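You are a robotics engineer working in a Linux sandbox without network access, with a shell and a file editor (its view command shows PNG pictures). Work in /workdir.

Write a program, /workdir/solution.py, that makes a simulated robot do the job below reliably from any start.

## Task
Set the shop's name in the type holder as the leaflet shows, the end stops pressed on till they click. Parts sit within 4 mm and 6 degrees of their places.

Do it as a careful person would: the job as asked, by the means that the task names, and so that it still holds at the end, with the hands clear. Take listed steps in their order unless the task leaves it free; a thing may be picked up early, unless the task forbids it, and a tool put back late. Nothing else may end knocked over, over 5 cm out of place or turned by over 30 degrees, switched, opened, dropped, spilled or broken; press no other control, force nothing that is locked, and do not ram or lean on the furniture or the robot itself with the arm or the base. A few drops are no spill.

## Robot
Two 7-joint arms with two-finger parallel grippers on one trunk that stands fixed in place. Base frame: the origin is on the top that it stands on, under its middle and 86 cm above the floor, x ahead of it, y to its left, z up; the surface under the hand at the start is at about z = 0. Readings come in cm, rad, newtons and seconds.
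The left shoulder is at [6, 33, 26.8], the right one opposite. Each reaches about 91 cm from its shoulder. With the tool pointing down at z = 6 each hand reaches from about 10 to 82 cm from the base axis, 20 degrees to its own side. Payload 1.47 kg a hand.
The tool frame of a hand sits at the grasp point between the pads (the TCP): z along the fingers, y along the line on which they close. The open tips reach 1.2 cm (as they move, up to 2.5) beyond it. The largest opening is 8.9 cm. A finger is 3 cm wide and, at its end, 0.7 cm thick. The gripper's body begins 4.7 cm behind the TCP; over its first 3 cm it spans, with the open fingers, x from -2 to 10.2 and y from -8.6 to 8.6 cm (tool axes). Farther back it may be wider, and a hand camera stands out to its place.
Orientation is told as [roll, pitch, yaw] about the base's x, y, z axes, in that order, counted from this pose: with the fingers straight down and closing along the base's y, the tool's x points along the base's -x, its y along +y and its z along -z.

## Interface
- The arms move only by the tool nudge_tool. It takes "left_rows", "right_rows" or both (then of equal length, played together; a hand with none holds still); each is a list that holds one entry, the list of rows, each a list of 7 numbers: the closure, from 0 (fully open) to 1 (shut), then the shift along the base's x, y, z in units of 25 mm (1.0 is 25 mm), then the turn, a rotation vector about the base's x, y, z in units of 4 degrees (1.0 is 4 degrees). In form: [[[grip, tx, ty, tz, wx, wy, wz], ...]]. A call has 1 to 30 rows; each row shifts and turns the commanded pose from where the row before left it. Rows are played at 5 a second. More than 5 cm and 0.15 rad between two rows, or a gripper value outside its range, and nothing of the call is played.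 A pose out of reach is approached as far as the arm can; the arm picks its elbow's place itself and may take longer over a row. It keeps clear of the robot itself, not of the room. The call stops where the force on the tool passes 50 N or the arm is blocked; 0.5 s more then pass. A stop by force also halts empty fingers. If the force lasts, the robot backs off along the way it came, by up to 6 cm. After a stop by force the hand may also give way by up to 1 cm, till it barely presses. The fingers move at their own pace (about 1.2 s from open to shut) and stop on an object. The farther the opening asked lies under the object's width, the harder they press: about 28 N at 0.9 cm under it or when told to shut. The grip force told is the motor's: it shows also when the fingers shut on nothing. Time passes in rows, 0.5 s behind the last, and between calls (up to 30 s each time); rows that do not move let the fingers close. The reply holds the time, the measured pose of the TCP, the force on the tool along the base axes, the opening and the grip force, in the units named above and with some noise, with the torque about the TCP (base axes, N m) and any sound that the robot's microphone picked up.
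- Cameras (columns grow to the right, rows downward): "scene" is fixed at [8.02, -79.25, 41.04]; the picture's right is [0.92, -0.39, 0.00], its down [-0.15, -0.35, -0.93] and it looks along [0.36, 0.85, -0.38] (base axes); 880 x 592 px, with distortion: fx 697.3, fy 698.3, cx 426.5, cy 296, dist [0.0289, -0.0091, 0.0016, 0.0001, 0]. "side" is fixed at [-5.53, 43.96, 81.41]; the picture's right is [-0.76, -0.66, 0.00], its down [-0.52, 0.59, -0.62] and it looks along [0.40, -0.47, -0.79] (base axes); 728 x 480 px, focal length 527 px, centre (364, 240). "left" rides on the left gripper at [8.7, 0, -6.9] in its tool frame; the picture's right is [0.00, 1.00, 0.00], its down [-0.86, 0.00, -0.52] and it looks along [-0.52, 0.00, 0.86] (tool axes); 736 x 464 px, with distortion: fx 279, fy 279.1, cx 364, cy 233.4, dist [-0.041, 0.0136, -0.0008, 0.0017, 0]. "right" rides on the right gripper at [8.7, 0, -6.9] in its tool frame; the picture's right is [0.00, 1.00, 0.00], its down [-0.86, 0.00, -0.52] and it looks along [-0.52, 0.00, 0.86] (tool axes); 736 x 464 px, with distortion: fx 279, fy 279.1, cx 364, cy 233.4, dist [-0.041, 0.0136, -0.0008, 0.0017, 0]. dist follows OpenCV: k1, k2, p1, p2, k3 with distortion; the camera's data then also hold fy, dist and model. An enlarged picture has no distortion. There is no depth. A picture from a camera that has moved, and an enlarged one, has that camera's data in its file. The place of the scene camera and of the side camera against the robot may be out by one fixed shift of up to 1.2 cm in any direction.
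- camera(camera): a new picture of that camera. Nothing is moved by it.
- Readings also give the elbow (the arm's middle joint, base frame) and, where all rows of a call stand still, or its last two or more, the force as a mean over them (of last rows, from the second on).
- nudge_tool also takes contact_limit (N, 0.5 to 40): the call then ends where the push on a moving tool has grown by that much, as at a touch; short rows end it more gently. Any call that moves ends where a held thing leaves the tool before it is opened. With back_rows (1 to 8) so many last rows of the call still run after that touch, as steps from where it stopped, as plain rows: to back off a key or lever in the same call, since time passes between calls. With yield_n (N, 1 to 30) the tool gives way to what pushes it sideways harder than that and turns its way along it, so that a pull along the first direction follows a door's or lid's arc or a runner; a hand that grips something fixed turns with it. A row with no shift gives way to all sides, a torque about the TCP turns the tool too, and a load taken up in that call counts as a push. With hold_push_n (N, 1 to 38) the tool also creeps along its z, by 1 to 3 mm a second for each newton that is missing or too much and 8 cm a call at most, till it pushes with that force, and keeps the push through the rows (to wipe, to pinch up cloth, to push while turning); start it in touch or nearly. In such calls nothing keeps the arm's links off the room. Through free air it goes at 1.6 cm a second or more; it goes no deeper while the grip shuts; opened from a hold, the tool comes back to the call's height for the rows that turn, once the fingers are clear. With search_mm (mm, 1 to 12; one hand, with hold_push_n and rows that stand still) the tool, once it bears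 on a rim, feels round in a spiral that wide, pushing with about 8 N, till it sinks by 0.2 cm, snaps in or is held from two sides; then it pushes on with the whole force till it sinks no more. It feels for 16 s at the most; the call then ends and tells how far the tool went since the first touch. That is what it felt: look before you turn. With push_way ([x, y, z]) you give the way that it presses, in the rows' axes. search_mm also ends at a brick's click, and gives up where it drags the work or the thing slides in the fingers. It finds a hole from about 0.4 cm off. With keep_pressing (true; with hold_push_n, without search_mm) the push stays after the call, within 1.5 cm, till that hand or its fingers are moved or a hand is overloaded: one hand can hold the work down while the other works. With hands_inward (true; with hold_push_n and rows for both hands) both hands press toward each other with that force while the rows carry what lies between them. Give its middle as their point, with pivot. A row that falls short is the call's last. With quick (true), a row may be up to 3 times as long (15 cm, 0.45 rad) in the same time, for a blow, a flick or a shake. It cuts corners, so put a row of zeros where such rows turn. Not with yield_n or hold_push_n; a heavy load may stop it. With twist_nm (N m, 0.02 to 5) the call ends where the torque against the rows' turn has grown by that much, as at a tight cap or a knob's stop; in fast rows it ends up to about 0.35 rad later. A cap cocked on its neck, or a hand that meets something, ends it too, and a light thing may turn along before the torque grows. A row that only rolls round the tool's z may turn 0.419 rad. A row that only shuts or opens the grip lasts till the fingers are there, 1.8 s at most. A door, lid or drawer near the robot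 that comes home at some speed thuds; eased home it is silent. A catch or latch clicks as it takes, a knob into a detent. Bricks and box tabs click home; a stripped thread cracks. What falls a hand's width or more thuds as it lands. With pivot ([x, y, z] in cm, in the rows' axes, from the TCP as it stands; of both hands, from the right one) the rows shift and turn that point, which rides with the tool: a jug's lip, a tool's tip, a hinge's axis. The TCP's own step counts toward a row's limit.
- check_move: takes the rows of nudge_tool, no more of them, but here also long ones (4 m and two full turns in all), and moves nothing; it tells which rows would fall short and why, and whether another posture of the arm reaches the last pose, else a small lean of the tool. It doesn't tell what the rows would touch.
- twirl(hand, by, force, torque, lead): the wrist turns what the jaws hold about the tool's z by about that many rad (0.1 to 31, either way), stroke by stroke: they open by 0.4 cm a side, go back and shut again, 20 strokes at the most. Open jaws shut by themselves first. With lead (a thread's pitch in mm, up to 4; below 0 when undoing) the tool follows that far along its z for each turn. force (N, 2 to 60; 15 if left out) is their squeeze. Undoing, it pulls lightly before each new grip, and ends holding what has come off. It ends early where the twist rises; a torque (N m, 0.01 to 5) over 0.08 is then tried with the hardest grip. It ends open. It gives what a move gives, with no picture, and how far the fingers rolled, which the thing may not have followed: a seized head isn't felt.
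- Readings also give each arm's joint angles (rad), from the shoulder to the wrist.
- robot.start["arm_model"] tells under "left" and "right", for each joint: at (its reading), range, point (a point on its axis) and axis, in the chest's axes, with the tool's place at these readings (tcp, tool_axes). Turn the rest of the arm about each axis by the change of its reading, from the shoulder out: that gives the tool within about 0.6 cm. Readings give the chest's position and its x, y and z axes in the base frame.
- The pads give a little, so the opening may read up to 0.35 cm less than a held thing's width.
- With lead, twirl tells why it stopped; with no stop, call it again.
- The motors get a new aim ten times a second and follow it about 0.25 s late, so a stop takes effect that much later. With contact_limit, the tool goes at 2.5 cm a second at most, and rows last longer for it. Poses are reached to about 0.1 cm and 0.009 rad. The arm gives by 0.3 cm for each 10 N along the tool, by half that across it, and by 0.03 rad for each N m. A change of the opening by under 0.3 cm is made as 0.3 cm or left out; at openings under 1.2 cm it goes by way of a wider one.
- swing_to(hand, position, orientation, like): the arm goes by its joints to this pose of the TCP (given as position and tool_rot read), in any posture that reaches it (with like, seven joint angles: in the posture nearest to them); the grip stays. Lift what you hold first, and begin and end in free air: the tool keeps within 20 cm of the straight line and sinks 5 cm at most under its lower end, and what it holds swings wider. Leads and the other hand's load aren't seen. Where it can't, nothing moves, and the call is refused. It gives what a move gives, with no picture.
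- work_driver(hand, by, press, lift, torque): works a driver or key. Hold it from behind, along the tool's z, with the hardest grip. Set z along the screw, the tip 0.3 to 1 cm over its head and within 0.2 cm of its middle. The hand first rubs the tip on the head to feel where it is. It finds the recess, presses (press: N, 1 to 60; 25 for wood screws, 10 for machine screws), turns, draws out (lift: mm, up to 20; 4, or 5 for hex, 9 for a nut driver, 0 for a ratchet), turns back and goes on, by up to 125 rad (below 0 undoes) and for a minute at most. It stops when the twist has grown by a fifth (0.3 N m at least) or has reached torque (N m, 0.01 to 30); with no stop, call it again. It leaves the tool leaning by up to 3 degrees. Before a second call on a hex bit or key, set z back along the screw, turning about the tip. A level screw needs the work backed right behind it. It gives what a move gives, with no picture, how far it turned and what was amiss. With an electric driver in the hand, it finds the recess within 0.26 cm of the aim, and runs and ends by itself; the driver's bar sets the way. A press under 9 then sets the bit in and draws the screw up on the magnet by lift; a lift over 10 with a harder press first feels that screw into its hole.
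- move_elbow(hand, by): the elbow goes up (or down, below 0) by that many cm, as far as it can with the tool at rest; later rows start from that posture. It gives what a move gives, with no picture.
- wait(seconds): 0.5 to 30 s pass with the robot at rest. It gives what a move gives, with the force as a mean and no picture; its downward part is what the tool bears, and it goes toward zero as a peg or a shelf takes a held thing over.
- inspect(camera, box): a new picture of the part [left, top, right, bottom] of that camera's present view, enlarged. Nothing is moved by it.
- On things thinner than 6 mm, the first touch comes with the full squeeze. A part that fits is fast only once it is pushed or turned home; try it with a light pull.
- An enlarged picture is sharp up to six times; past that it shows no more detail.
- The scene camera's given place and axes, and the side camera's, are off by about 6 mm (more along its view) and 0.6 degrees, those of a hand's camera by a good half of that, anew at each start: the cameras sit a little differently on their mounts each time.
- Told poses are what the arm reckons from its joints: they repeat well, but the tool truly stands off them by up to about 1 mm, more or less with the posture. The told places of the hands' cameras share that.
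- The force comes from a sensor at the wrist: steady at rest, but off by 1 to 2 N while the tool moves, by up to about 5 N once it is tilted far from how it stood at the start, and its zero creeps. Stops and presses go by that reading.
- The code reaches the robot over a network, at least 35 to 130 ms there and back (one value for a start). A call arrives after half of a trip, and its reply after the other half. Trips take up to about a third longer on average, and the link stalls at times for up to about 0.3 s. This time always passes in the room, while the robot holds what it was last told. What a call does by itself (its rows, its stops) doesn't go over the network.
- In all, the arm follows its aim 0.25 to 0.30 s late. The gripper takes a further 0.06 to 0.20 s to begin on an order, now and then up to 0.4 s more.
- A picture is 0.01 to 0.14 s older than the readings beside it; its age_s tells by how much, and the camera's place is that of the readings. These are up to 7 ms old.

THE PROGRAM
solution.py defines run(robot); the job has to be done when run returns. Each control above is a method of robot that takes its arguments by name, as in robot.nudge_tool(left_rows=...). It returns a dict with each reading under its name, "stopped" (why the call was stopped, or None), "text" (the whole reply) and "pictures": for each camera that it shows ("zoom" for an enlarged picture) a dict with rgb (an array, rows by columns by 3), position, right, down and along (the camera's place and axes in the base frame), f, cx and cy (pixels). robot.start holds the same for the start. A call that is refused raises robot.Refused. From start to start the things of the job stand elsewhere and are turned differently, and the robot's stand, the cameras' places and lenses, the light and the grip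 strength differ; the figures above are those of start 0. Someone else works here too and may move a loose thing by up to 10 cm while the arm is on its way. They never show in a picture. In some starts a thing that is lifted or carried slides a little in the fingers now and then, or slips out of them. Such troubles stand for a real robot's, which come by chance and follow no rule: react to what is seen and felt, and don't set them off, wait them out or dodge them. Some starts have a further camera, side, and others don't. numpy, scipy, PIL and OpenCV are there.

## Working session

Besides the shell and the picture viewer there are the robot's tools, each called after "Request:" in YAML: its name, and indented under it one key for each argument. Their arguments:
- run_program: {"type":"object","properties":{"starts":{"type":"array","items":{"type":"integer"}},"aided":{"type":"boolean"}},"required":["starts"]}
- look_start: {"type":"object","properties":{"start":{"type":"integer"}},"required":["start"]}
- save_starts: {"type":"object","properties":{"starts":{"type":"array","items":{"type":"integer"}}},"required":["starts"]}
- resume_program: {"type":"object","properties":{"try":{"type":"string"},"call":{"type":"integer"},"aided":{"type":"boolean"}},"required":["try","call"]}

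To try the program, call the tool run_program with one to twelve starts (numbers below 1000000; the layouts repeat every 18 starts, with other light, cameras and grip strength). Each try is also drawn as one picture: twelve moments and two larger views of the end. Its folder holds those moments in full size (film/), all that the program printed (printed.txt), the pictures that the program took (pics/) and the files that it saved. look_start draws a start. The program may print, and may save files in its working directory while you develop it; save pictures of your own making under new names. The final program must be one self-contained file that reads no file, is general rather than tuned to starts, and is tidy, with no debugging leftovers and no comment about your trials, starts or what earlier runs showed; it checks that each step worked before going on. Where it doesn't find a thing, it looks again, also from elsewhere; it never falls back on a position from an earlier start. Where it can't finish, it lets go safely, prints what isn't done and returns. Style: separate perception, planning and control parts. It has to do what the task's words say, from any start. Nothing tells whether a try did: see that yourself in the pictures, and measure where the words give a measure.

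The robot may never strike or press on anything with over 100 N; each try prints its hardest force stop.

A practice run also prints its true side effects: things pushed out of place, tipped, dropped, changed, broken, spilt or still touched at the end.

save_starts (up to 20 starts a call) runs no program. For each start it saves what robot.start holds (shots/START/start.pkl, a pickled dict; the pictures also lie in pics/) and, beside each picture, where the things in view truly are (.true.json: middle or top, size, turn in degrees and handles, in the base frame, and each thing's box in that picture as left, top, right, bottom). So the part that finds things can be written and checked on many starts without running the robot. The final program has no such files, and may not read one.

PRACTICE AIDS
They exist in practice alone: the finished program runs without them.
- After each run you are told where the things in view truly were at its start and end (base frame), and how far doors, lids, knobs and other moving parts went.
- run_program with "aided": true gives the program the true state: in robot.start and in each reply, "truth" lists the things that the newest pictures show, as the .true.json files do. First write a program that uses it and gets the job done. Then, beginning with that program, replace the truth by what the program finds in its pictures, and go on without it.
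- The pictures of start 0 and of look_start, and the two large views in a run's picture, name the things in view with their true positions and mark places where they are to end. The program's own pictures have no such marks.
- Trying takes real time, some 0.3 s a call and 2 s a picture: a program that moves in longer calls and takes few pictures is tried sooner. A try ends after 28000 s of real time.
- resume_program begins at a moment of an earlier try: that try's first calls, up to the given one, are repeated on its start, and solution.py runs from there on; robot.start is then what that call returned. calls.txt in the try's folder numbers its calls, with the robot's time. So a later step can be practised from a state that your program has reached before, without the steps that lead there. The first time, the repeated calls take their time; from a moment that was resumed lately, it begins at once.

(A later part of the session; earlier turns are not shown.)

```bash
cd /workdir && cat src/k_moves.py src/m_rig.py src/n_travel.py
```

```text
# --------------------------------------------------------------------------
# Planning: grasps and moves
# --------------------------------------------------------------------------

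HOVER = 5.5
MOST_DROP = 0.45
RELEASE_ROOM = 0.6
SET_DOWN_LEAN = 0.3


@dataclasses.dataclass
class Grasp:
    """A way to hold a piece: the tool's pose in the piece's frame, the axis that it closes along, its first opening."""

    pose: Pose
    axis: int
    opening: float
    cost: float


@dataclasses.dataclass
class Move:
    """One carry of a piece, to a slot or, without one, to a bare spot; the postures hover over both ends."""

    hand: str
    piece: Piece
    grasp: Grasp
    target: Pose
    slot: Slot
    pick_posture: np.ndarray
    put_posture: np.ndarray


def grip_width(name, axis):
    return 2 * body_half(name)[axis] + (RELIEF if axis == 2 and name != STOP else 0.0)


def way_out(tool):
    """The steepest way up that stays between the fingers."""
    return unit(EZ - tool.rot[:, 1] * tool.rot[2, 1])


def hand_gaps(space, pose, rots, places, opening, inward):
    """Clearance of the whole hand at tool poses that are given in the frame of a piece at this pose."""
    rots, places = pose.rot @ rots, pose.out(places)
    return np.minimum(space.finger_gaps(rots, places, opening, inward, 0.6), space.body_gaps(rots, places) - 0.5)


def shortfall(gaps, wanted, least):
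    """A cost that grows as gaps shrink under what is wanted, and bars those under the least."""
    return 3 * np.maximum(wanted - gaps, 0) + 20 * np.maximum(least + 0.1 - gaps, 0) + 20 * (gaps < least)


class GraspSearch:
    """Finds, for each way in which the fingers can point, where they best sit on a piece.

    ends are the poses that the piece takes, each with a function that rates tool poses in its frame.
    """

    FACE = np.array(list(itertools.product(np.linspace(-0.95, 0.95, 20), repeat=2)))
    STEPS = np.array(list(itertools.product((0, -1, 1), repeat=2)), float)
    GRID = np.array(list(itertools.product(np.linspace(-1.5, 1.5, 7), np.linspace(-0.8, 0.8, 5))))

    def __init__(self, name, axis, ends):
        self.name, self.axis, self.ends = name, axis, ends
        closing, *plane = np.roll(np.eye(3), -axis, axis=0)
        self.face = self.FACE @ (plane * body_half(name))
        self.face_area = 4 * np.prod(plane @ body_half(name))
        self.middle = closing * (grip_width(name, axis) / 2 - body_half(name)[axis])
        ways = [math.cos(angle) * plane[0] + math.sin(angle) * plane[1] for angle in np.arange(48) * math.pi / 24]
        rots = np.array([np.column_stack([np.cross(y, z), y, z]) for z in ways for y in (closing, -closing)])
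        self.rots = rots[np.all([rots[:, :, 2] @ pose.rot[2] < -0.33 for pose, _ in ends], axis=0)]

    def _places(self, rots, seats):
        """Seats tell how far beside and beyond the piece's middle the fingertips are."""
        tip = finger_tip(grip_width(self.name, self.axis))
        return self.middle + rots[:, :, 0] * seats[:, :1] + rots[:, :, 2] * (seats[:, 1:] - tip)

    def _costs(self, seats):
        rots, flat = np.repeat(self.rots, seats.shape[1], 0), seats.reshape(-1, 2)
        beside = FINGER_HALF_WIDTH - 0.15 - np.abs(rots[:, :, 0] @ self.face.T - flat[:, :1])
        behind = flat[:, 1:] - 0.1 - rots[:, :, 2] @ self.face.T
        area = self.face_area * np.clip(np.minimum(beside, behind) / 0.1 + 0.5, 0, 1).mean(1)
        costs = 2.4 * np.maximum(1 / (area + 0.01) - 0.4, 0) + 20 * (area < 0.4) + 0.15 * np.abs(flat[:, 0])
        hopeful = area > 0.25
        for _, rate in self.ends:
            costs[hopeful] += rate(rots[hopeful], self._places(rots, flat)[hopeful])
        return (costs + 100 * ~hopeful).reshape(seats.shape[:2])

    def grasps(self, opening):
        if not len(self.rots):
            return []
        seats, rows = np.zeros((len(self.rots), 2)), np.arange(len(self.rots))
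        for steps in (self.GRID, 0.25 * self.STEPS, 0.12 * self.STEPS, 0.06 * self.STEPS, 0.04 * self.STEPS):
            costs = self._costs(seats[:, None] + steps)
            seats = seats + steps[costs.argmin(1)]
        return [Grasp(Pose(rot, place), self.axis, opening, cost)
                for rot, place, cost in zip(self.rots, self._places(self.rots, seats), costs.min(1)[rows]) if cost < 20]


class Planner:
    """Plans the moves of one piece for one hand, with the other hand at rest."""

    def __init__(self, hand, space, near, bench, piece):
        self.hand, self.space, self.near, self.bench, self.piece = hand, space, near, bench, piece

    def insertion(self, slot):
        """The best move straight into a slot, and by how much it is worse than one from a free place."""
        name, target = self.piece.name, slot.pose(self.bench.holder)
        end = (target, functools.partial(self._rate_slot, target))
        ideal = min((grasp.cost for grasp in GraspSearch(name, 1, [end]).grasps(0.0)), default=0.0)
        options = []
        for flip in (0.0, math.pi) if name in SAME_UPSIDE_DOWN else (0.0,):
            turned = target @ Pose(yaw(flip))
            end = (turned, functools.partial(self._rate_slot, turned))
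            options += [(grasp, turned) for grasp in self._grasps(self.piece.pose, end, (1,))]
        best = (None, math.inf)
        for grasp, turned in sorted(options, key=lambda option: option[0].cost):
            if grasp.cost - ideal > best[1]:
                break
            pick = self.hover_posture(self.piece.pose @ grasp.pose, self.near)
            put = pick and self.hover_posture(turned @ grasp.pose, pick[0])
            if put and (excess := grasp.cost - ideal + 0.15 * (pick[1] + put[1])) < best[1]:
                best = (Move(self.hand, self.piece, grasp, turned, slot, pick[0], put[0]), excess)
        return best

    def staging(self, pose, turns_left):
        """A move to a bare spot that stands the piece up, or from which so many more moves will."""
        upright = [np.eye(3)]
        others = [turn(way * math.pi / 2) for way in (EX, -EX, EY, -EY)] + [turn(EX * math.pi)]
        for rot in sorted(others, key=lambda rot: -rot[2] @ pose.rot[2]) if turns_left else upright:
            if abs(rot[2] @ pose.rot[2]) < 0.5:
                rot = rot @ turn(SET_DOWN_LEAN * unit(np.cross(pose.rot[2], rot[2])))
            rest = Pose(rot, EZ * rest_height(self.piece.name, rot))
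            for grasp in self._grasps(pose, (rest, functools.partial(self._rate_bare, rest)), range(3))[:14]:
                pick = self.hover_posture(pose @ grasp.pose, self.near)
                for target, put in itertools.islice(self.puts(rest, grasp.pose, pick[0]), 3) if pick else ():
                    if not turns_left or self.staging(fallen_flat(self.piece.name, target), turns_left - 1):
                        return Move(self.hand, self.piece, grasp, target, None, pick[0], put)
        return None

    def puts(self, rest, grasp, near):
        """Poses on bare spots at which this grasp can set the piece down, each with its hover posture."""
        tool, start = rest @ grasp, self.space.arm.tool(near)
        options = []
        for spot, cost in self._bare_spots(start.pos):
            for angle in np.arange(12) * math.pi / 6:
                frame = flat_pose(*spot, angle)
                options.append((cost + 0.6 * np.linalg.norm(start.step_to(frame @ tool)[3:]), frame))
        frames = [frame for _, frame in sorted(options, key=lambda option: option[0])]
        if not frames:
            return
        rots, places = np.array([f.rot @ tool.rot for f in frames]), np.array([f.out(tool.pos) for f in frames])
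        raised = hand_gaps(self.space, Pose(pos=EZ * 0.5), rots, places, 5.5, 1.6)
        found = []
        for frame in itertools.islice(itertools.compress(frames, raised > 0.45), 40):
            if put := self.hover_posture(frame @ tool, near):
                found.append((put[1], len(found), frame @ rest, put[0]))
                if len(found) == 6:
                    break
        yield from ((target, posture) for _, _, target, posture in sorted(found))

    def hover_posture(self, tool, near):
        """A posture over this tool pose from which the arm can go straight down to it, with its cost."""
        lift = way_out(tool) * HOVER
        for posture, cost in self.space.postures(tool, near, 3):
            halfway = self.space.follow(posture, tool.shifted(lift / 2))
            hover = None if halfway is None else self.space.follow(halfway, tool.shifted(lift))
            if hover is not None:
                return hover, cost
        return None

    def _bare_spots(self, start):
        """A few spots on the bench top with room all round, each with a cost."""
        spots = self.bench.bare_spots
        room = Boxes(self.bench.boxes(self.piece)[1:]).distances(np.c_[spots, np.ones(len(spots))]).min(1)
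        reach = np.linalg.norm(spots - self.space.arm.shoulder[:2], axis=1)
        costs = (0.8 * np.maximum(8 - room, 0) + 0.2 * np.maximum(np.abs(reach - 36) - 9, 0)
                 + 0.3 * np.maximum(20 - spots[:, 0], 0) + 0.05 * np.linalg.norm(spots - start[:2], axis=1))
        chosen = []
        for k in np.argsort(costs):
            if len(chosen) < 6 and room[k] > 3.5 and all(np.linalg.norm(spots[k] - spot) > 6 for spot, _ in chosen):
                chosen.append((spots[k], costs[k]))
        return chosen

    def _grasps(self, pose, end, axes):
        """Grasps that are clear both where the piece lies and at the other end, best first."""
        grasps = []
        for axis in axes:
            if max(abs(pose.rot[2, axis]), abs(end[0].rot[2, axis])) > 0.75:
                continue
            for room, penalty in ((1.2, 0.0), (0.65, 1.0)):
                width = grip_width(self.piece.name, axis)
                rate = functools.partial(self._rate_pick, pose, width, room)
                found = GraspSearch(self.piece.name, axis, [(pose, rate), end]).grasps(width + room)
                for grasp in found:
                    grasp.cost += penalty + 1.5 * (axis == 2)
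                grasps += found
                if any(grasp.cost < 2.0 for grasp in found):
                    break
        return sorted(grasps, key=lambda grasp: grasp.cost)

    def _rate_pick(self, pose, width, room, rots, places):
        gaps = hand_gaps(self.space, pose, rots, places, width + room, room / 2)
        costs = shortfall(gaps, 0.5, 0.1) + np.arccos(np.clip(-rots[:, :, 2] @ pose.rot[2], -1, 1)) ** 2
        for failed in self.piece.failed_picks:
            alike = np.abs(np.einsum("ij,nij->nj", failed.rot, pose.rot @ rots)).min(1) > 0.95
            costs += 3.0 * alike * np.maximum(1 - np.linalg.norm(pose.out(places) - failed.pos, axis=1), 0)
        return costs

    def _rate_slot(self, target, rots, places):
        def gaps(drop):
            return hand_gaps(self.space, target.shifted(EZ * drop), rots, places, BODY_DEPTH + RELEASE_ROOM, 0.5)

        lean = np.arccos(np.clip(-rots[:, 2, 2], -1, 1))
        seated = shortfall(gaps(0.0), 0.25, 0.05)
        if self.piece.name == STOP:
            return seated + 12 * lean ** 2 + 2 * np.abs(places[:, 0])
        return np.minimum(seated, shortfall(gaps(MOST_DROP), 0.25, 0.05) + 1.5) + 3 * lean ** 2

    def _rate_bare(self, rest, rots, places):
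        centres, halves = hand_boxes(3.0)
        corners = (centres[:, None] + halves[:, None] * CORNERS).reshape(-1, 3)
        ups, heights = np.einsum("j,njk->nk", rest.rot[2], rots), rest.out(places)[:, 2]
        balls = Space.HAND_BALLS
        gaps = heights + np.minimum((ups @ corners.T).min(1), (ups @ balls[:, :3].T - balls[:, 3]).min(1) - 0.5)
        return shortfall(gaps, 0.5, 0.15) + np.arccos(np.clip(-ups[:, 2], -1, 1)) ** 2


def best_move(planners, slot):
    """The next move for a piece: into its slot if a good grasp allows it, else to a bare spot."""
    piece, direct, excess = planners[0].piece, None, math.inf
    for planner in planners if piece.face_up and piece.name == slot.name else ():
        direct, excess = min((direct, excess), planner.insertion(slot), key=lambda option: option[1])
        if excess < 2.5:
            break
    if direct is not None and (excess < 3.2 or piece.moves > 1):
        return direct
    stagings = (planner.staging(piece.pose, turns) for turns in range(3) for planner in planners)
    return next(filter(None, stagings), direct)


def least_drop(space, tool):
    """How far above this pose the tool must stay for the fingers to keep clear; None if that is too far."""
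    drops = np.arange(0.0, MOST_DROP + 0.12, 0.05)
    gaps = space.finger_gaps(np.tile(tool.rot, (len(drops), 1, 1)), tool.pos + drops[:, None] * EZ,
                             BODY_DEPTH + RELEASE_ROOM, 0.5)
    return next((drop for drop, gap in zip(drops, gaps) if gap > min(0.08, gaps.max() - 0.01) > -0.05), None)


# --------------------------------------------------------------------------
# Control: the robot's controls in terms of poses
# --------------------------------------------------------------------------

class Setback(Exception):
    """A step didn't go as planned; the job looks again and carries on."""


class Rig:
    def __init__(self, robot):
        self.robot = robot
        self.state = robot.start
        chest = np.array(self.state["chest position"])
        self.arms = {hand: Arm(self.state["arm_model"][hand], chest) for hand in HANDS}
        self.aim = {hand: self.tool(hand) for hand in HANDS}
        self.closure = dict.fromkeys(HANDS, 0.0)
        self.mount_error = {hand: Pose() for hand in HANDS}
        self.wood = {hand: wood_tint(View(self.state["pictures"][hand])) for hand in HANDS}
        self.first_views = {hand: self._view(hand, self.state["pictures"][hand]) for hand in HANDS}
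        self.clicks = 0

    def tool(self, hand):
        rot = Rotation.from_euler("xyz", self.state[hand + "_tool_rot"]).as_matrix() @ TOOL_DOWN
        return Pose(rot, self.state[hand + "_position"])

    def joints(self, hand):
        return np.array(self.state[hand + "_joint angles"])

    def opening(self, hand):
        return self.state[hand + "_opening"]

    def holds(self, hand):
        return self.state[hand + "_gripper_force"] > 5.0 and self.opening(hand) > 0.8

    def stopped(self):
        return self.state["stopped"]

    def stands_in(self, hand, posture):
        arm = self.arms[hand]
        return np.linalg.norm(arm.tool(posture).pos - self.tool(hand).pos) < 1.0 and arm.alike(self.joints(hand), posture)

    def _call(self, control, **arguments):
        reply = getattr(self.robot, control)(**arguments)
        self.state = {**self.state, **reply}
        self.clicks += any(sound in str(reply.get("heard")) for sound in ("snap", "click"))
        return reply

    def swing(self, hand, posture):
        """A straight joint move; tells whether the robot took it on."""
        tool = self.arms[hand].tool(posture)
        angles = Rotation.from_matrix(tool.rot @ TOOL_DOWN).as_euler("xyz")
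        try:
            self._call("swing_to", hand=hand, position=tool.pos.tolist(), orientation=angles.tolist(),
                       like=posture.tolist())
        except self.robot.Refused:
            return False
        self.aim[hand] = self.tool(hand) if self.stopped() else tool
        return True

    def rows(self, hand, goal, stride):
        step = self.aim[hand].step_to(goal)
        count = min(30, int(max(np.linalg.norm(step[:3]) / stride, np.linalg.norm(step[3:]) / 0.1)) + 1)
        return [[self.closure[hand], *(step[:3] / 2.5 / count), *(np.degrees(step[3:]) / 4 / count)]] * count

    def play(self, hand, rows, goal=None, **options):
        """Plays rows that lead to the goal; returns why they were stopped, if they were."""
        stopped = self._call("nudge_tool", **{hand + "_rows": [np.array(rows, float).tolist()]}, **options)["stopped"]
        reached = goal is not None and not stopped and np.linalg.norm(self.tool(hand).pos - goal.pos) < 0.3
        self.aim[hand] = goal if reached else self.tool(hand)
        return stopped

    def move(self, hand, goal, stride=1.5, **options):
        return self.play(hand, self.rows(hand, goal, stride), goal, **options)

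    def shift(self, hand, step, stride=1.5, **options):
        return self.move(hand, self.aim[hand].shifted(step), stride, **options)

    def press(self, hand, force, **options):
        """Presses straight down with this force."""
        still = [[self.closure[hand], 0, 0, 0, 0, 0, 0]] * 6
        return self.play(hand, still, hold_push_n=force, push_way=[0, 0, -1], **options)

    def grip(self, hand, opening):
        closure = float(np.clip(1 - opening / FULL_OPENING, 0, 1))
        if closure != self.closure[hand]:
            self.closure[hand] = closure
            self.play(hand, [[closure, 0, 0, 0, 0, 0, 0]] * 2, self.aim[hand])

    def _view(self, hand, picture):
        """A hand camera's picture, with the parts of the robot that may hide things in it."""
        centres, halves = hand_boxes(self.opening(hand))
        fingers = Boxes([(self.tool(hand) @ Pose(pos=centre), half + 0.12) for centre, half in zip(centres[2:], halves[2:])])
        links = [spheres(MAST_CAPSULES)]
        for owner, arm in self.arms.items():
            balls = np.c_[arm.ball_centres(self.joints(owner))[0], arm.balls[:, 3] + 0.5]
            links.append(balls[arm.ball_links < (6 if owner == hand else 8)])
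        links.append(np.c_[self.tool(OTHER[hand]).out([(0, y, -2) for y in (-4, 0, 4)]), np.full(3, 5.0)])
        return View(picture, self.mount_error[hand], self.wood[hand], fingers, np.vstack(links))

    def picture(self, hand):
        return self._view(hand, self._call("camera", camera=hand)["pictures"][hand])

    def enlarged(self, hand, box):
        reply = self._call("inspect", camera=hand, box=[int(round(v)) for v in box])
        return self._view(hand, reply["pictures"]["zoom"])

    def close_up(self, hand, point, radius):
        """An enlarged picture of the ball round this point."""
        lens = self.first_views[hand]
        local = (self.tool(hand) @ CAMERA_MOUNT @ self.mount_error[hand]).into(point)
        size = np.array([lens.width, lens.height], float)
        half = size / 2 * np.clip(2 * radius * lens.focal[0] / local[2] / lens.height, 1 / 6, 1)
        middle = np.clip(lens.pixels(local), half, size - half)
        return self.enlarged(hand, [*(middle - half), *(middle + half)])


class Travel:
    """Moves an arm through the free space, with the other one at rest."""

    # Routes keep above a piece's height everywhere, for a piece may lie where none was seen.
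    LOW_AIR = (Pose(pos=(30, 0, 0)), (150, 150, 2.4))

    def __init__(self, rig, bench):
        self.rig, self.bench = rig, bench
        self.rest = {}

    def space(self, hand, without=None):
        other = OTHER[hand]
        return Space(self.rig.arms[hand], self.bench.boxes(without), self.rig.arms[other],
                     self.rest.get(other, self.rig.joints(other)))

    def go(self, hand, posture, piece=None, held=None):
        """Swings to a posture; held is the pose of the carried piece in the tool. Tells whether it got there."""
        other = OTHER[hand]
        if other in self.rest and not self.rig.stands_in(other, self.rest[other]):
            self.park(other)
        return self._follow_route(hand, posture, piece, held)

    def reach(self, hand, tool):
        options = self.space(hand).postures(tool, self.rig.joints(hand), 3)
        return any(self.go(hand, posture) for posture, _ in options)

    def park(self, hand):
        """Brings an arm to its rest, out to its own side."""
        rig = self.rig
        for _ in range(4):
            if hand in self.rest:
                options = [self.rest[hand]]
            else:
                tool = Pose(upright_tool(math.pi), (33, 52 * SIDE[hand], 24))
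                options = [posture for posture, _ in self.space(hand).postures(tool, rig.joints(hand), 3)]
            for posture in options:
                if self._follow_route(hand, posture):
                    self.rest[hand] = posture
                    return
            rig.shift(hand, 4 * EZ + 2 * EY * SIDE[hand], contact_limit=8)
        raise Setback(f"the {hand} arm found no way to its rest")

    def _follow_route(self, hand, posture, piece=None, held=None):
        rig, other = self.rig, OTHER[hand]
        space = Space(rig.arms[hand], [*self.bench.boxes(piece), self.LOW_AIR], rig.arms[other], rig.joints(other))
        for attempt in range(4):
            start = rig.joints(hand)
            path = space.route(start, posture, rig.opening(hand), piece and (held, piece.half + RELIEF), attempt)
            if path and all(self._swing(hand, leg, piece) for leg in path):
                return True
            if np.abs(rig.joints(hand) - start).max() < 0.05:
                self._make_room(hand, space)
        return False

    def _swing(self, hand, posture, piece, splits=3):
        """One leg of a route. A leg that is refused is split, and its shortest parts go by rows."""
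        rig = self.rig
        if not rig.swing(hand, posture):
            if splits:
                halves = ((rig.joints(hand) + posture) / 2, posture)
                return all(self._swing(hand, half, piece, splits - 1) for half in halves)
            rig.move(hand, rig.arms[hand].tool(posture), 0.5, contact_limit=8)
        if piece is not None and not rig.holds(hand):
            raise Setback(f"the {piece.name} slipped out on the way")
        if rig.stopped():
            self.bench.in_doubt = True
            raise Setback(f"the {hand} arm met something")
        return rig.stands_in(hand, posture)

    def _make_room(self, hand, space):
        """Where the arm stands cramped, draws the hand up and away from its shoulder."""
        tool = self.rig.tool(hand)
        if space.gaps(self.rig.joints(hand)[None], self.rig.opening(hand))[0] < space.ROUTE_GAP:
            outward = unit((tool.pos - space.arm.shoulder) * (1, 1, 0))
            self.rig.shift(hand, 2.5 * EZ + 2.0 * outward * (tool.pos[0] < 35), contact_limit=6)
```

```bash
cd /workdir && cat src/p_scout.py src/q_handling.py src/r_job.py src/z_run.py
```

```text
# --------------------------------------------------------------------------
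# Control: looking
# --------------------------------------------------------------------------

class Scout:
    """Takes the pictures and keeps the bench up to date."""

    # Camera places (x, y) for the left hand, each with the side of the hand that the camera is on.
    STATIONS = (((25, 46), math.pi / 2), ((36, 28), 0.0), ((25, 5), -math.pi / 2), ((19, 17), math.pi))
    GOOD_FIT = 0.55
    SURE_SPOT = 1.35

    def __init__(self, rig, bench, travel):
        self.rig, self.bench, self.travel = rig, bench, travel
        self.calibrated = set()
        self.surveys = 0
        self.holder_missed = False

    def calibrate(self, hand):
        """Finds how the hand's camera sits, from pictures of the fingers over a plain background."""
        rig, best = self.rig, (0.0, Pose())
        for x, y in ((38, 44), (40, 30), (28, 50), (40, 14), (24, 10)):
            if not self.travel.reach(hand, Pose(upright_tool(math.pi, -0.3), (x, y * SIDE[hand], 13))):
                continue
            views, openings = [], []
            for opening, box in ((3.0, (272, 250, 456, 366)), (FULL_OPENING, (131, 255, 315, 371)),
                                 (FULL_OPENING, (413, 255, 597, 371))):
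                rig.grip(hand, opening)
                views.append(rig.enlarged(hand, box))
                openings.append(rig.opening(hand))
            error, share = fit_mount_error(views, openings)
            best = max(best, (share, error), key=lambda item: item[0])
            if share > 0.95:
                break
        rig.mount_error[hand] = best[1]
        self.calibrated.add(hand)

    def survey(self, afresh=False):
        """Looks over the whole bench, then reads whatever is not where it was known to be, or all afresh."""
        bench, views = self.bench, self._overview()
        bench.leaflet = bench.leaflet or find_leaflet(views)
        plan = self._plan(views)
        bench.trays = max(find_trays(plan), bench.trays, key=len)
        bench.bare_spots = find_bare_spots(plan)
        rough, spots = find_holder(plan), find_spots(plan)
        if rough is not None and (bench.holder is None or self.holder_missed):
            if bench.holder is None:
                self._note_spots([spot for spot in spots if spot[2] > self.SURE_SPOT])
            self._locate_holder(rough)
            spots = find_spots(self._plan(views)) if bench.placed() else spots
        if bench.holder is None:
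            raise Setback("the type holder wasn't found")
        shown = self._note_spots([spot for spot in spots if spot[2] > self.SURE_SPOT])
        for piece in sorted(bench.loose(), key=lambda piece: piece.pose.pos[1]):
            if afresh or piece.name is None or piece not in shown:
                self.read(piece)
        for spot in spots:
            if spot[2] <= self.SURE_SPOT and len(bench.pieces) < PIECE_COUNT:
                for piece in self._note_spots([spot]):
                    if piece.name is None:
                        self.read(piece)
        bench.in_doubt = False

    def _overview(self):
        """Pictures from high up all round; each survey takes them from slightly other places."""
        views, veer = [], (0.0, 0.5, -0.5)[self.surveys % 3]
        self.surveys += 1
        for hand in HANDS:
            self.rig.grip(hand, FULL_OPENING)
            for (x, y), azimuth in self.STATIONS:
                rot = upright_tool(SIDE[hand] * (azimuth + veer), -0.15)
                eye = np.array([x + 4 * abs(veer), SIDE[hand] * (y + 6 * veer), 33])
                if self.travel.reach(hand, Pose(rot, eye - rot @ CAMERA_MOUNT.pos)):
                    views.append(self.rig.picture(hand))
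        if not views:
            raise Setback("no view of the bench was reached")
        return views

    def _plan(self, views):
        return Plan(views, (0, 54), (-62, 62), Boxes(self.bench.backdrop()), self.bench.line_boxes())

    def _note_spots(self, spots):
        """The pieces that these spots show; a new one is added for each spot that none explains."""
        bench, shown = self.bench, []
        for place, dark, _ in spots:
            known = [piece for piece in bench.loose()
                     if piece.dark == dark and np.linalg.norm(piece.pose.pos[:2] - place[:2]) < 1.5]
            if not known:
                known = [Piece(np.r_[place[:2], bench.level(place) + 1.1], dark)]
                bench.pieces += known
            shown += known
        return shown

    def _locate_holder(self, rough):
        """Fits the holder from both long sides and tells them apart by the label."""
        bench, views, known = self.bench, [], self.bench.holder
        bench.holder = rough
        try:
            for attempt, azimuth in enumerate(heading(rough) + np.array([0.5, -0.5, 0.3, -0.7, 0.7, -0.3]) * math.pi):
                view = self._look(rough.pos + 2.5 * EZ, azimuth, 0.6 + 0.1 * (attempt // 2), 27, 9.5, clear=3.0)
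                views += [view] if view else []
                if attempt % 2 and views:
                    holder, share = fit_holder(views, rough, 0.5, bench.blockers())
                    votes = label_votes(views, holder)
                    if share > 0.5 and abs(votes) > (0.25 if attempt < 5 else 0.08):
                        known = flat_pose(*holder.pos[:2], heading(holder) + math.pi * (votes < 0))
                        return
        finally:
            bench.put_holder(known)

    def _look(self, point, azimuth, slant, distance, radius, piece=None, clear=1.8, leeway=0.8):
        """A close-up of a point from about this direction, by the nearer hand if it can; else None."""
        for hand in sorted(HANDS, key=lambda hand: -SIDE[hand] * point[1]):
            options = viewpoints(self.travel.space(hand, piece), self.rig.joints(hand), point, azimuth, slant,
                                 distance, clear, leeway)
            for posture in itertools.islice(options, 3):
                self.rig.grip(hand, FULL_OPENING)
                if self.travel.go(hand, posture):
                    return self.rig.close_up(hand, point, radius)
        return None

    def _sight(self, view, piece, place, ignored=()):
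        return Sight(view, place, piece.dark, Boxes(self.bench.boxes(piece)[1:]), ignored)

    def read(self, piece):
        """Measures and names a piece from several sides; it is struck off if it isn't there."""
        bench, sights, reading, misses = self.bench, [], None, 0
        place, slant = piece.pose.pos, 0.85 if piece.dark else 0.72
        count, first = 4 if piece.dark else 3, math.pi + 0.7 * piece.readings
        piece.readings += 1
        for k in range(count + 3):
            azimuth, lean, leeway = first + 2 * math.pi * (k + 0.5 * (k >= count)) / count, slant, 0.8
            if reading is not None and not reading.sure and abs(reading.wanted[2]) < 0.6:
                wanted = reading.wanted
                azimuth, lean, leeway = math.atan2(wanted[1], wanted[0]) + 0.4 * (k % 3 - 1), 1.05, 0.5
            view = self._look(place, azimuth, lean, 22, 2.8, piece, leeway=leeway)
            sight = view and self._sight(view, piece, place, bench.line_boxes())
            if sight and sight.hull is not None:
                sights.append(sight)
                place = meeting_point(sights, place) if sights[1:] else view.on_level(sight.middle, place[2])[0]
            elif sight:
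                misses += 1
                if misses > len(sights) + 1:
                    break
            if k >= count - 1 and sights[1:] and (reading is None or sight is sights[-1]):
                reading = Reading(sights, place, piece.dark)
                if reading.sure and reading.share > 0.7:
                    break
        others = [other for other in bench.pieces if other is not piece and other.name is not None]
        if (reading is None or reading.share < self.GOOD_FIT
                or any(np.linalg.norm(other.pose.pos - reading.pose.pos) < 1.0 for other in others)):
            bench.strike_off(piece)
            return
        piece.name, piece.sure, piece.turned_by_touch = reading.name, reading.sure, False
        piece.pose = bench.settled(reading.name, reading.pose)
        piece.slot = bench.slot_under(piece)

    def refit(self, hand, piece, slack, freedoms, axes=np.eye(3)):
        """A piece's pose from one picture taken where the hand is, or None if it isn't about where it was.

        Each of the freedoms is tried; a later one has to fit clearly better.
        """
        sight = self._sight(self.rig.close_up(hand, piece.pose.pos, 2.4), piece, piece.pose.pos)
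        if sight.hull is None:
            return None
        fits = [track_piece(sight, piece.pose, piece.name, slack, freedom, axes) for freedom in freedoms]
        pose, share = fits[np.argmax([share - 0.25 * k for k, (_, share) in enumerate(fits)])]
        return pose if share > self.GOOD_FIT else None

    def holder_from(self, hand, point):
        """The holder's pose as this hand sees it in its present posture."""
        bench = self.bench
        view = self.rig.close_up(hand, np.r_[point[:2], HOLDER_FLOOR], 7.0)
        holder, share = fit_holder([view], bench.holder, 0.2, bench.blockers())
        looked_up, self.holder_missed = self.holder_missed, share < 0.5
        if self.holder_missed and not looked_up:
            bench.in_doubt = True
            raise Setback("the type holder isn't where it was seen")
        return bench.holder if self.holder_missed else holder

    def sees_set(self, hand, piece, pose):
        """Whether a piece shows in its slot, from where the hand is or else from beside the holder."""
        sight = self._sight(self.rig.close_up(hand, pose.pos, 2.4), piece, pose.pos)
        return shows_piece(sight, pose, piece.name) or not self._unseen([piece], 2.8)

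    def check_line(self):
        """Looks at the finished line; a piece that doesn't show in it is read again."""
        for piece in self._unseen([piece for piece in self.bench.placed() if piece.name != STOP], 9.5):
            piece.slot = None
            self.read(piece)

    def _unseen(self, pieces, radius):
        """Those of these set pieces that show in their slots from neither long side of the holder."""
        middle = np.mean([piece.pose.pos for piece in pieces], axis=0) + 2.5 * EZ
        for side in (0.5, -0.5, 0.35, -0.65):
            view = pieces and self._look(middle, heading(self.bench.holder) + side * math.pi, 0.55, 22, radius, clear=1.0)
            if view:
                pieces = [piece for piece in pieces
                          if not shows_piece(self._sight(view, piece, piece.pose.pos), piece.pose, piece.name)]
        return pieces


# --------------------------------------------------------------------------
# Control: handling the pieces
# --------------------------------------------------------------------------

class Handling:
    """Carries out moves. While a piece is in a hand, held is its pose in that tool."""

    # How freely a piece may have shifted and turned: about the base's axes, or across, along and up the fingers' gap.
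    ON_BENCH = (1, 1, 0.05, 0.02, 0.02, 0.3)
    SLIDING = (0.005, 0.1, 1, 0.005, 0.003, 0.005)
    SWIVELLING = (0.1, 0.1, 1, 0.005, 0.4, 0.005)

    def __init__(self, rig, bench, travel, scout):
        self.rig, self.bench, self.travel, self.scout = rig, bench, travel, scout
        self.hand = self.piece = self.held = None

    def carry_out(self, move):
        self._pick(move)
        if not self.travel.go(self.hand, move.put_posture, self.piece, self.held):
            raise Setback(f"no way was found for the {self.piece.name}")
        self._look_at_load()
        if move.slot is None:
            self._set_down(move.target)
        else:
            self._insert(move)

    def _pose(self):
        return self.rig.tool(self.hand) @ self.held

    def _check_load(self):
        if not self.rig.holds(self.hand):
            raise Setback(f"the {self.piece.name} slipped out")

    def _bring(self, pose, stride, limit):
        """Moves the held piece to a pose; tells whether it touched something on the way."""
        stopped = self.rig.move(self.hand, pose @ self.held.inv(), stride, contact_limit=limit)
        self._check_load()
        return bool(stopped)

    def _pick(self, move):
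        rig, hand, piece, grasp = self.rig, move.hand, move.piece, move.grasp
        if not self.travel.go(hand, move.pick_posture):
            piece.failed_picks.append(piece.pose @ grasp.pose)
            raise Setback(f"no way was found to the {piece.name}")
        rig.grip(hand, grasp.opening)
        seen = self.scout.refit(hand, piece, 0.4, [self.ON_BENCH])
        if seen is None:
            piece.failed_picks.append(piece.pose @ grasp.pose)
            self.scout.read(piece)
            raise Setback(f"the {piece.name} isn't where it was seen")
        piece.pose = seen
        tool = seen @ grasp.pose
        up = way_out(tool)
        blocked = rig.move(hand, tool.shifted(3.0 * up), 0.5, contact_limit=6) or rig.move(hand, tool, 0.2, contact_limit=4)
        width = None
        if np.linalg.norm(rig.tool(hand).pos - tool.pos) < (0.2 if blocked else 0.3):
            self.held = grasp.pose.inv()
            self.held.pos[::2] = rig.tool(hand).into(seen.pos)[::2]
            rig.grip(hand, 0.0)
            width = rig.opening(hand) + PAD_GIVE if rig.holds(hand) else None
        fits = width is not None and abs(width - grip_width(piece.name, grasp.axis)) < 0.22
        if fits and not (move.slot and self._held_crosswise(piece, width)):
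            self.hand, self.piece = hand, piece
            piece.moves += 1
            piece.failed_picks = []
            rig.shift(hand, HOVER * up, 0.8)
            self._check_load()
            return
        rig.grip(hand, grasp.opening)
        rig.shift(hand, HOVER * up, 0.8)
        if fits:
            piece.pose, piece.turned_by_touch = seen @ Pose(yaw(math.pi / 2)), True
            raise Setback(f"the {piece.name} stands a quarter turn from how it looked")
        piece.failed_picks.append(tool)
        self.scout.read(piece)
        raise Setback(f"the fingers didn't get round the {piece.name}")

    @staticmethod
    def _held_crosswise(piece, width):
        """Whether the grip's width shows that a near-square piece is held by its narrower side."""
        return piece.name in (STOP, "O") and not piece.turned_by_touch and width < BODY_DEPTH - 0.05

    def _look_at_load(self):
        """Finds how the piece sits between the fingers."""
        tool, piece = self.rig.tool(self.hand), self.piece
        up, closing = way_out(tool), tool.rot[:, 1]
        piece.pose = self._pose()
        seen = self.scout.refit(self.hand, piece, 0.5, [self.SLIDING, self.SWIVELLING],
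                                np.column_stack([np.cross(closing, up), closing, up]))
        self._check_load()
        if seen is None:
            raise Setback(f"the {piece.name} sits askew in the fingers")
        self.held = tool.inv() @ seen

    def _let_go(self, room):
        rig, hand = self.rig, self.hand
        self.piece.pose = self._pose()
        rig.grip(hand, rig.opening(hand) + room)
        self.hand = self.piece = self.held = None
        rig.shift(hand, way_out(rig.tool(hand)) * HOVER, 0.8)

    def _set_down(self, target):
        piece = self.piece
        if not self._bring(target.shifted(1.5 * EZ), 0.5, 6):
            self._bring(target.shifted(-0.6 * EZ), 0.12, 3)
        self._let_go(1.6)
        piece.pose = fallen_flat(piece.name, piece.pose)
        self.scout.read(piece)

    def _insert(self, move):
        rig, bench, hand, piece, slot = self.rig, self.bench, self.hand, self.piece, move.slot
        holder = self.scout.holder_from(hand, move.target.pos)
        target = holder @ bench.holder.inv() @ move.target
        along = holder.rot[:, 0]
        drop = least_drop(self.travel.space(hand, piece), move.target @ self.held.inv())
        if drop is None:
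            raise Setback(f"the {piece.name} has slid too far in the fingers")
        gap = 0.0 if piece.name == STOP else min(0.3, bench.room_after(slot) / 2)
        entry = target.shifted(-gap * along)
        self._bring(entry.shifted(2.8 * EZ), 0.5, 6)
        self._bring(entry.shifted((drop or -0.25) * EZ), 0.13, 3)
        if piece.name == STOP:
            self._press_on(target)
        else:
            self._feel_in(target.pos[2] + drop)
            if gap > 0.12:
                rig.shift(hand, 0.1 * EZ)
                self._bring(self._pose().shifted((gap + 0.5) * along), 0.08, 3)
            self._let_go(RELEASE_ROOM)
        if piece.pose.pos[2] > target.pos[2] + 0.3 and piece.name != STOP:
            self._press_top(hand, target.out(EZ * (piece.half[2] + RELIEF)), (6,))
        piece.slot, piece.pose = slot, move.target
        if not self.scout.sees_set(hand, piece, target):
            name, piece.slot = piece.name, None
            self.scout.read(piece)
            raise Setback(f"the {name} doesn't show in its place")

    def _feel_in(self, height):
        """Works the held piece into the channel where it has come to bear on a rail or a neighbour."""
        for reach in (2.5, 2, 4):
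            if self._pose().pos[2] < height + 0.3:
                return
            self.rig.press(self.hand, 5, search_mm=reach)
            self._check_load()
        if self._pose().pos[2] > height + 0.3:
            raise Setback(f"the {self.piece.name} didn't go into the channel")

    def _press_on(self, target):
        """Feels the held stop onto its pin and presses it till it clicks."""
        rig, hand, piece, clicks = self.rig, self.hand, self.piece, self.rig.clicks
        for reach in (3, 5):
            rig.press(hand, 9, search_mm=reach)
            self._check_load()
            if rig.clicks > clicks or self._pose().pos[2] < target.pos[2] + 0.55:
                break
        else:
            raise Setback("the end stop didn't find its pin")
        if rig.clicks == clicks:
            rig.press(hand, 16)
        self._let_go(RELEASE_ROOM)
        if rig.clicks == clicks:
            self._press_top(hand, piece.pose.pos + EZ * piece.half[2], (24, 31, 38, 38))
        if rig.clicks == clicks:
            self.scout.read(piece)
            raise Setback("the end stop didn't click")

    def _press_top(self, hand, top, forces):
        """Presses on the top of a piece with the shut fingertips, with each force in turn till it clicks."""
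        rig, clicks = self.rig, self.rig.clicks
        rig.grip(hand, 0.0)
        tool = Pose(levelled(rig.tool(hand).rot), top + EZ * finger_tip(0.0))
        if not rig.move(hand, tool.shifted(1.5 * EZ), 0.5, contact_limit=6):
            rig.move(hand, tool.shifted(-0.8 * EZ), 0.12, contact_limit=3)
            for force in forces:
                if rig.clicks == clicks:
                    rig.press(hand, force)
        rig.move(hand, tool.shifted(4.0 * EZ), 0.8)
        rig.grip(hand, 3.0)

    def put_away(self):
        """After a setback: sets a piece that is still held down on a bare spot, or strikes off a lost one."""
        try:
            if self.piece is not None:
                self._carry_aside()
        finally:
            if self.piece is not None:
                self._give_up_load()

    def _carry_aside(self):
        rig, hand, piece = self.rig, self.hand, self.piece
        if self._pose().pos[2] < 7.0:
            rig.shift(hand, way_out(rig.tool(hand)) * (8.0 - self._pose().pos[2]), 0.8)
        if not rig.holds(hand):
            return
        planner = Planner(hand, self.travel.space(hand, piece), rig.joints(hand), self.bench, piece)
        rot = levelled(self._pose().rot)
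        for target, posture in planner.puts(Pose(rot, EZ * rest_height(piece.name, rot)), self.held.inv(), planner.near):
            if self.travel.go(hand, posture, piece, self.held):
                self._set_down(target)
                return

    def _give_up_load(self):
        """Lowers whatever the hand still holds till it touches something, and opens the hand."""
        rig, hand = self.rig, self.hand
        self.bench.strike_off(self.piece)
        if rig.holds(hand):
            rig.shift(hand, -EZ * self._pose().pos[2], 0.2, contact_limit=3)
            self._let_go(RELEASE_ROOM)
        self.hand = self.piece = self.held = None
        rig.grip(hand, 3.0)


# --------------------------------------------------------------------------
# The job
# --------------------------------------------------------------------------

class Job:
    MOST_SETBACKS = 40
    MOST_SEARCHES = 4
    MOST_MOVES = 10

    def __init__(self, robot):
        self.troubles = (Setback, robot.Refused, ValueError, cv2.error)
        self.rig = Rig(robot)
        self.bench = Bench([arm.shoulder for arm in self.rig.arms.values()])
        self.travel = Travel(self.rig, self.bench)
        self.scout = Scout(self.rig, self.bench, self.travel)
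        self.handling = Handling(self.rig, self.bench, self.travel, self.scout)
        self.searches = 0
        self.line_checked = False

    def run(self):
        for _ in range(self.MOST_SETBACKS):
            if self.succeeds(self.work):
                break
            self.succeeds(self.handling.put_away)
        for hand in HANDS:
            any(self.succeeds(self.travel.park, hand) for _ in range(2))
        missing = [slot.name for slot in self.bench.open_slots()]
        print("Not set: " + ", ".join(missing) + "." if missing else "The name is set and both end stops have clicked.")

    def succeeds(self, action, *arguments):
        try:
            action(*arguments)
        except self.troubles as trouble:
            print(f"Setback: {trouble}.")
            return False
        return True

    def work(self):
        """Carries on from wherever the job stands, till it is done or a piece can't be found."""
        self.prepare()
        while self.searches <= self.MOST_SEARCHES:
            if self.bench.in_doubt:
                self.scout.survey()
            elif self.bench.open_slots():
                self.step(self.bench.open_slots()[0])
            elif not self.line_checked:
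                self.line_checked = True
                self.scout.check_line()
            else:
                return

    def prepare(self):
        """Brings both arms to their rests and calibrates their cameras, once."""
        rig, bench = self.rig, self.bench
        bench.leaflet = bench.leaflet or find_leaflet(list(rig.first_views.values()))
        for hand in sorted(HANDS, key=lambda hand: -SIDE[hand] * rig.tool(hand).pos[1]):
            if hand not in self.travel.rest:
                self.travel.park(hand)
        for hand in HANDS:
            if hand not in self.scout.calibrated:
                self.scout.calibrate(hand)

    def step(self, slot):
        """One look or one move toward filling a slot."""
        piece = self.choose(slot)
        if piece is None:
            self.searches += 1
            if self.searches <= self.MOST_SEARCHES:
                self.scout.survey(afresh=self.searches % 2 == 0)
        elif not piece.sure and piece.readings < 2 + piece.moves + piece.face_up:
            self.scout.read(piece)
        elif move := best_move(self.planners(piece), slot):
            self.handling.carry_out(move)
            self.searches = 0 if move.slot else self.searches
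        else:
            self.scout.read(piece)
            raise Setback(f"no way was found to take the {slot.name}")

    def choose(self, slot):
        """The handiest piece with this slot's name; after a vain search, also one whose face hasn't been seen."""
        loose = [piece for piece in self.bench.loose() if piece.name and piece.moves < self.MOST_MOVES]
        named = [piece for piece in loose if piece.name == slot.name]
        if named:
            return max(named, key=lambda piece: (piece.sure, -len(piece.failed_picks), piece.face_up, piece.moves,
                                                 piece.pose.rot[2, 2]))
        unsure = [piece for piece in loose if not (piece.sure or piece.face_up) and piece.dark == (slot.name == STOP)]
        return min(unsure if self.searches > 1 else [], key=lambda piece: abs(WIDTHS[piece.name] - WIDTHS[slot.name]),
                   default=None)

    def planners(self, piece):
        hands = sorted(HANDS, key=lambda hand: -SIDE[hand] * piece.pose.pos[1])
        return [Planner(hand, self.travel.space(hand, piece), self.rig.joints(hand), self.bench, piece) for hand in hands]


def run(robot):
    Job(robot).run()
```

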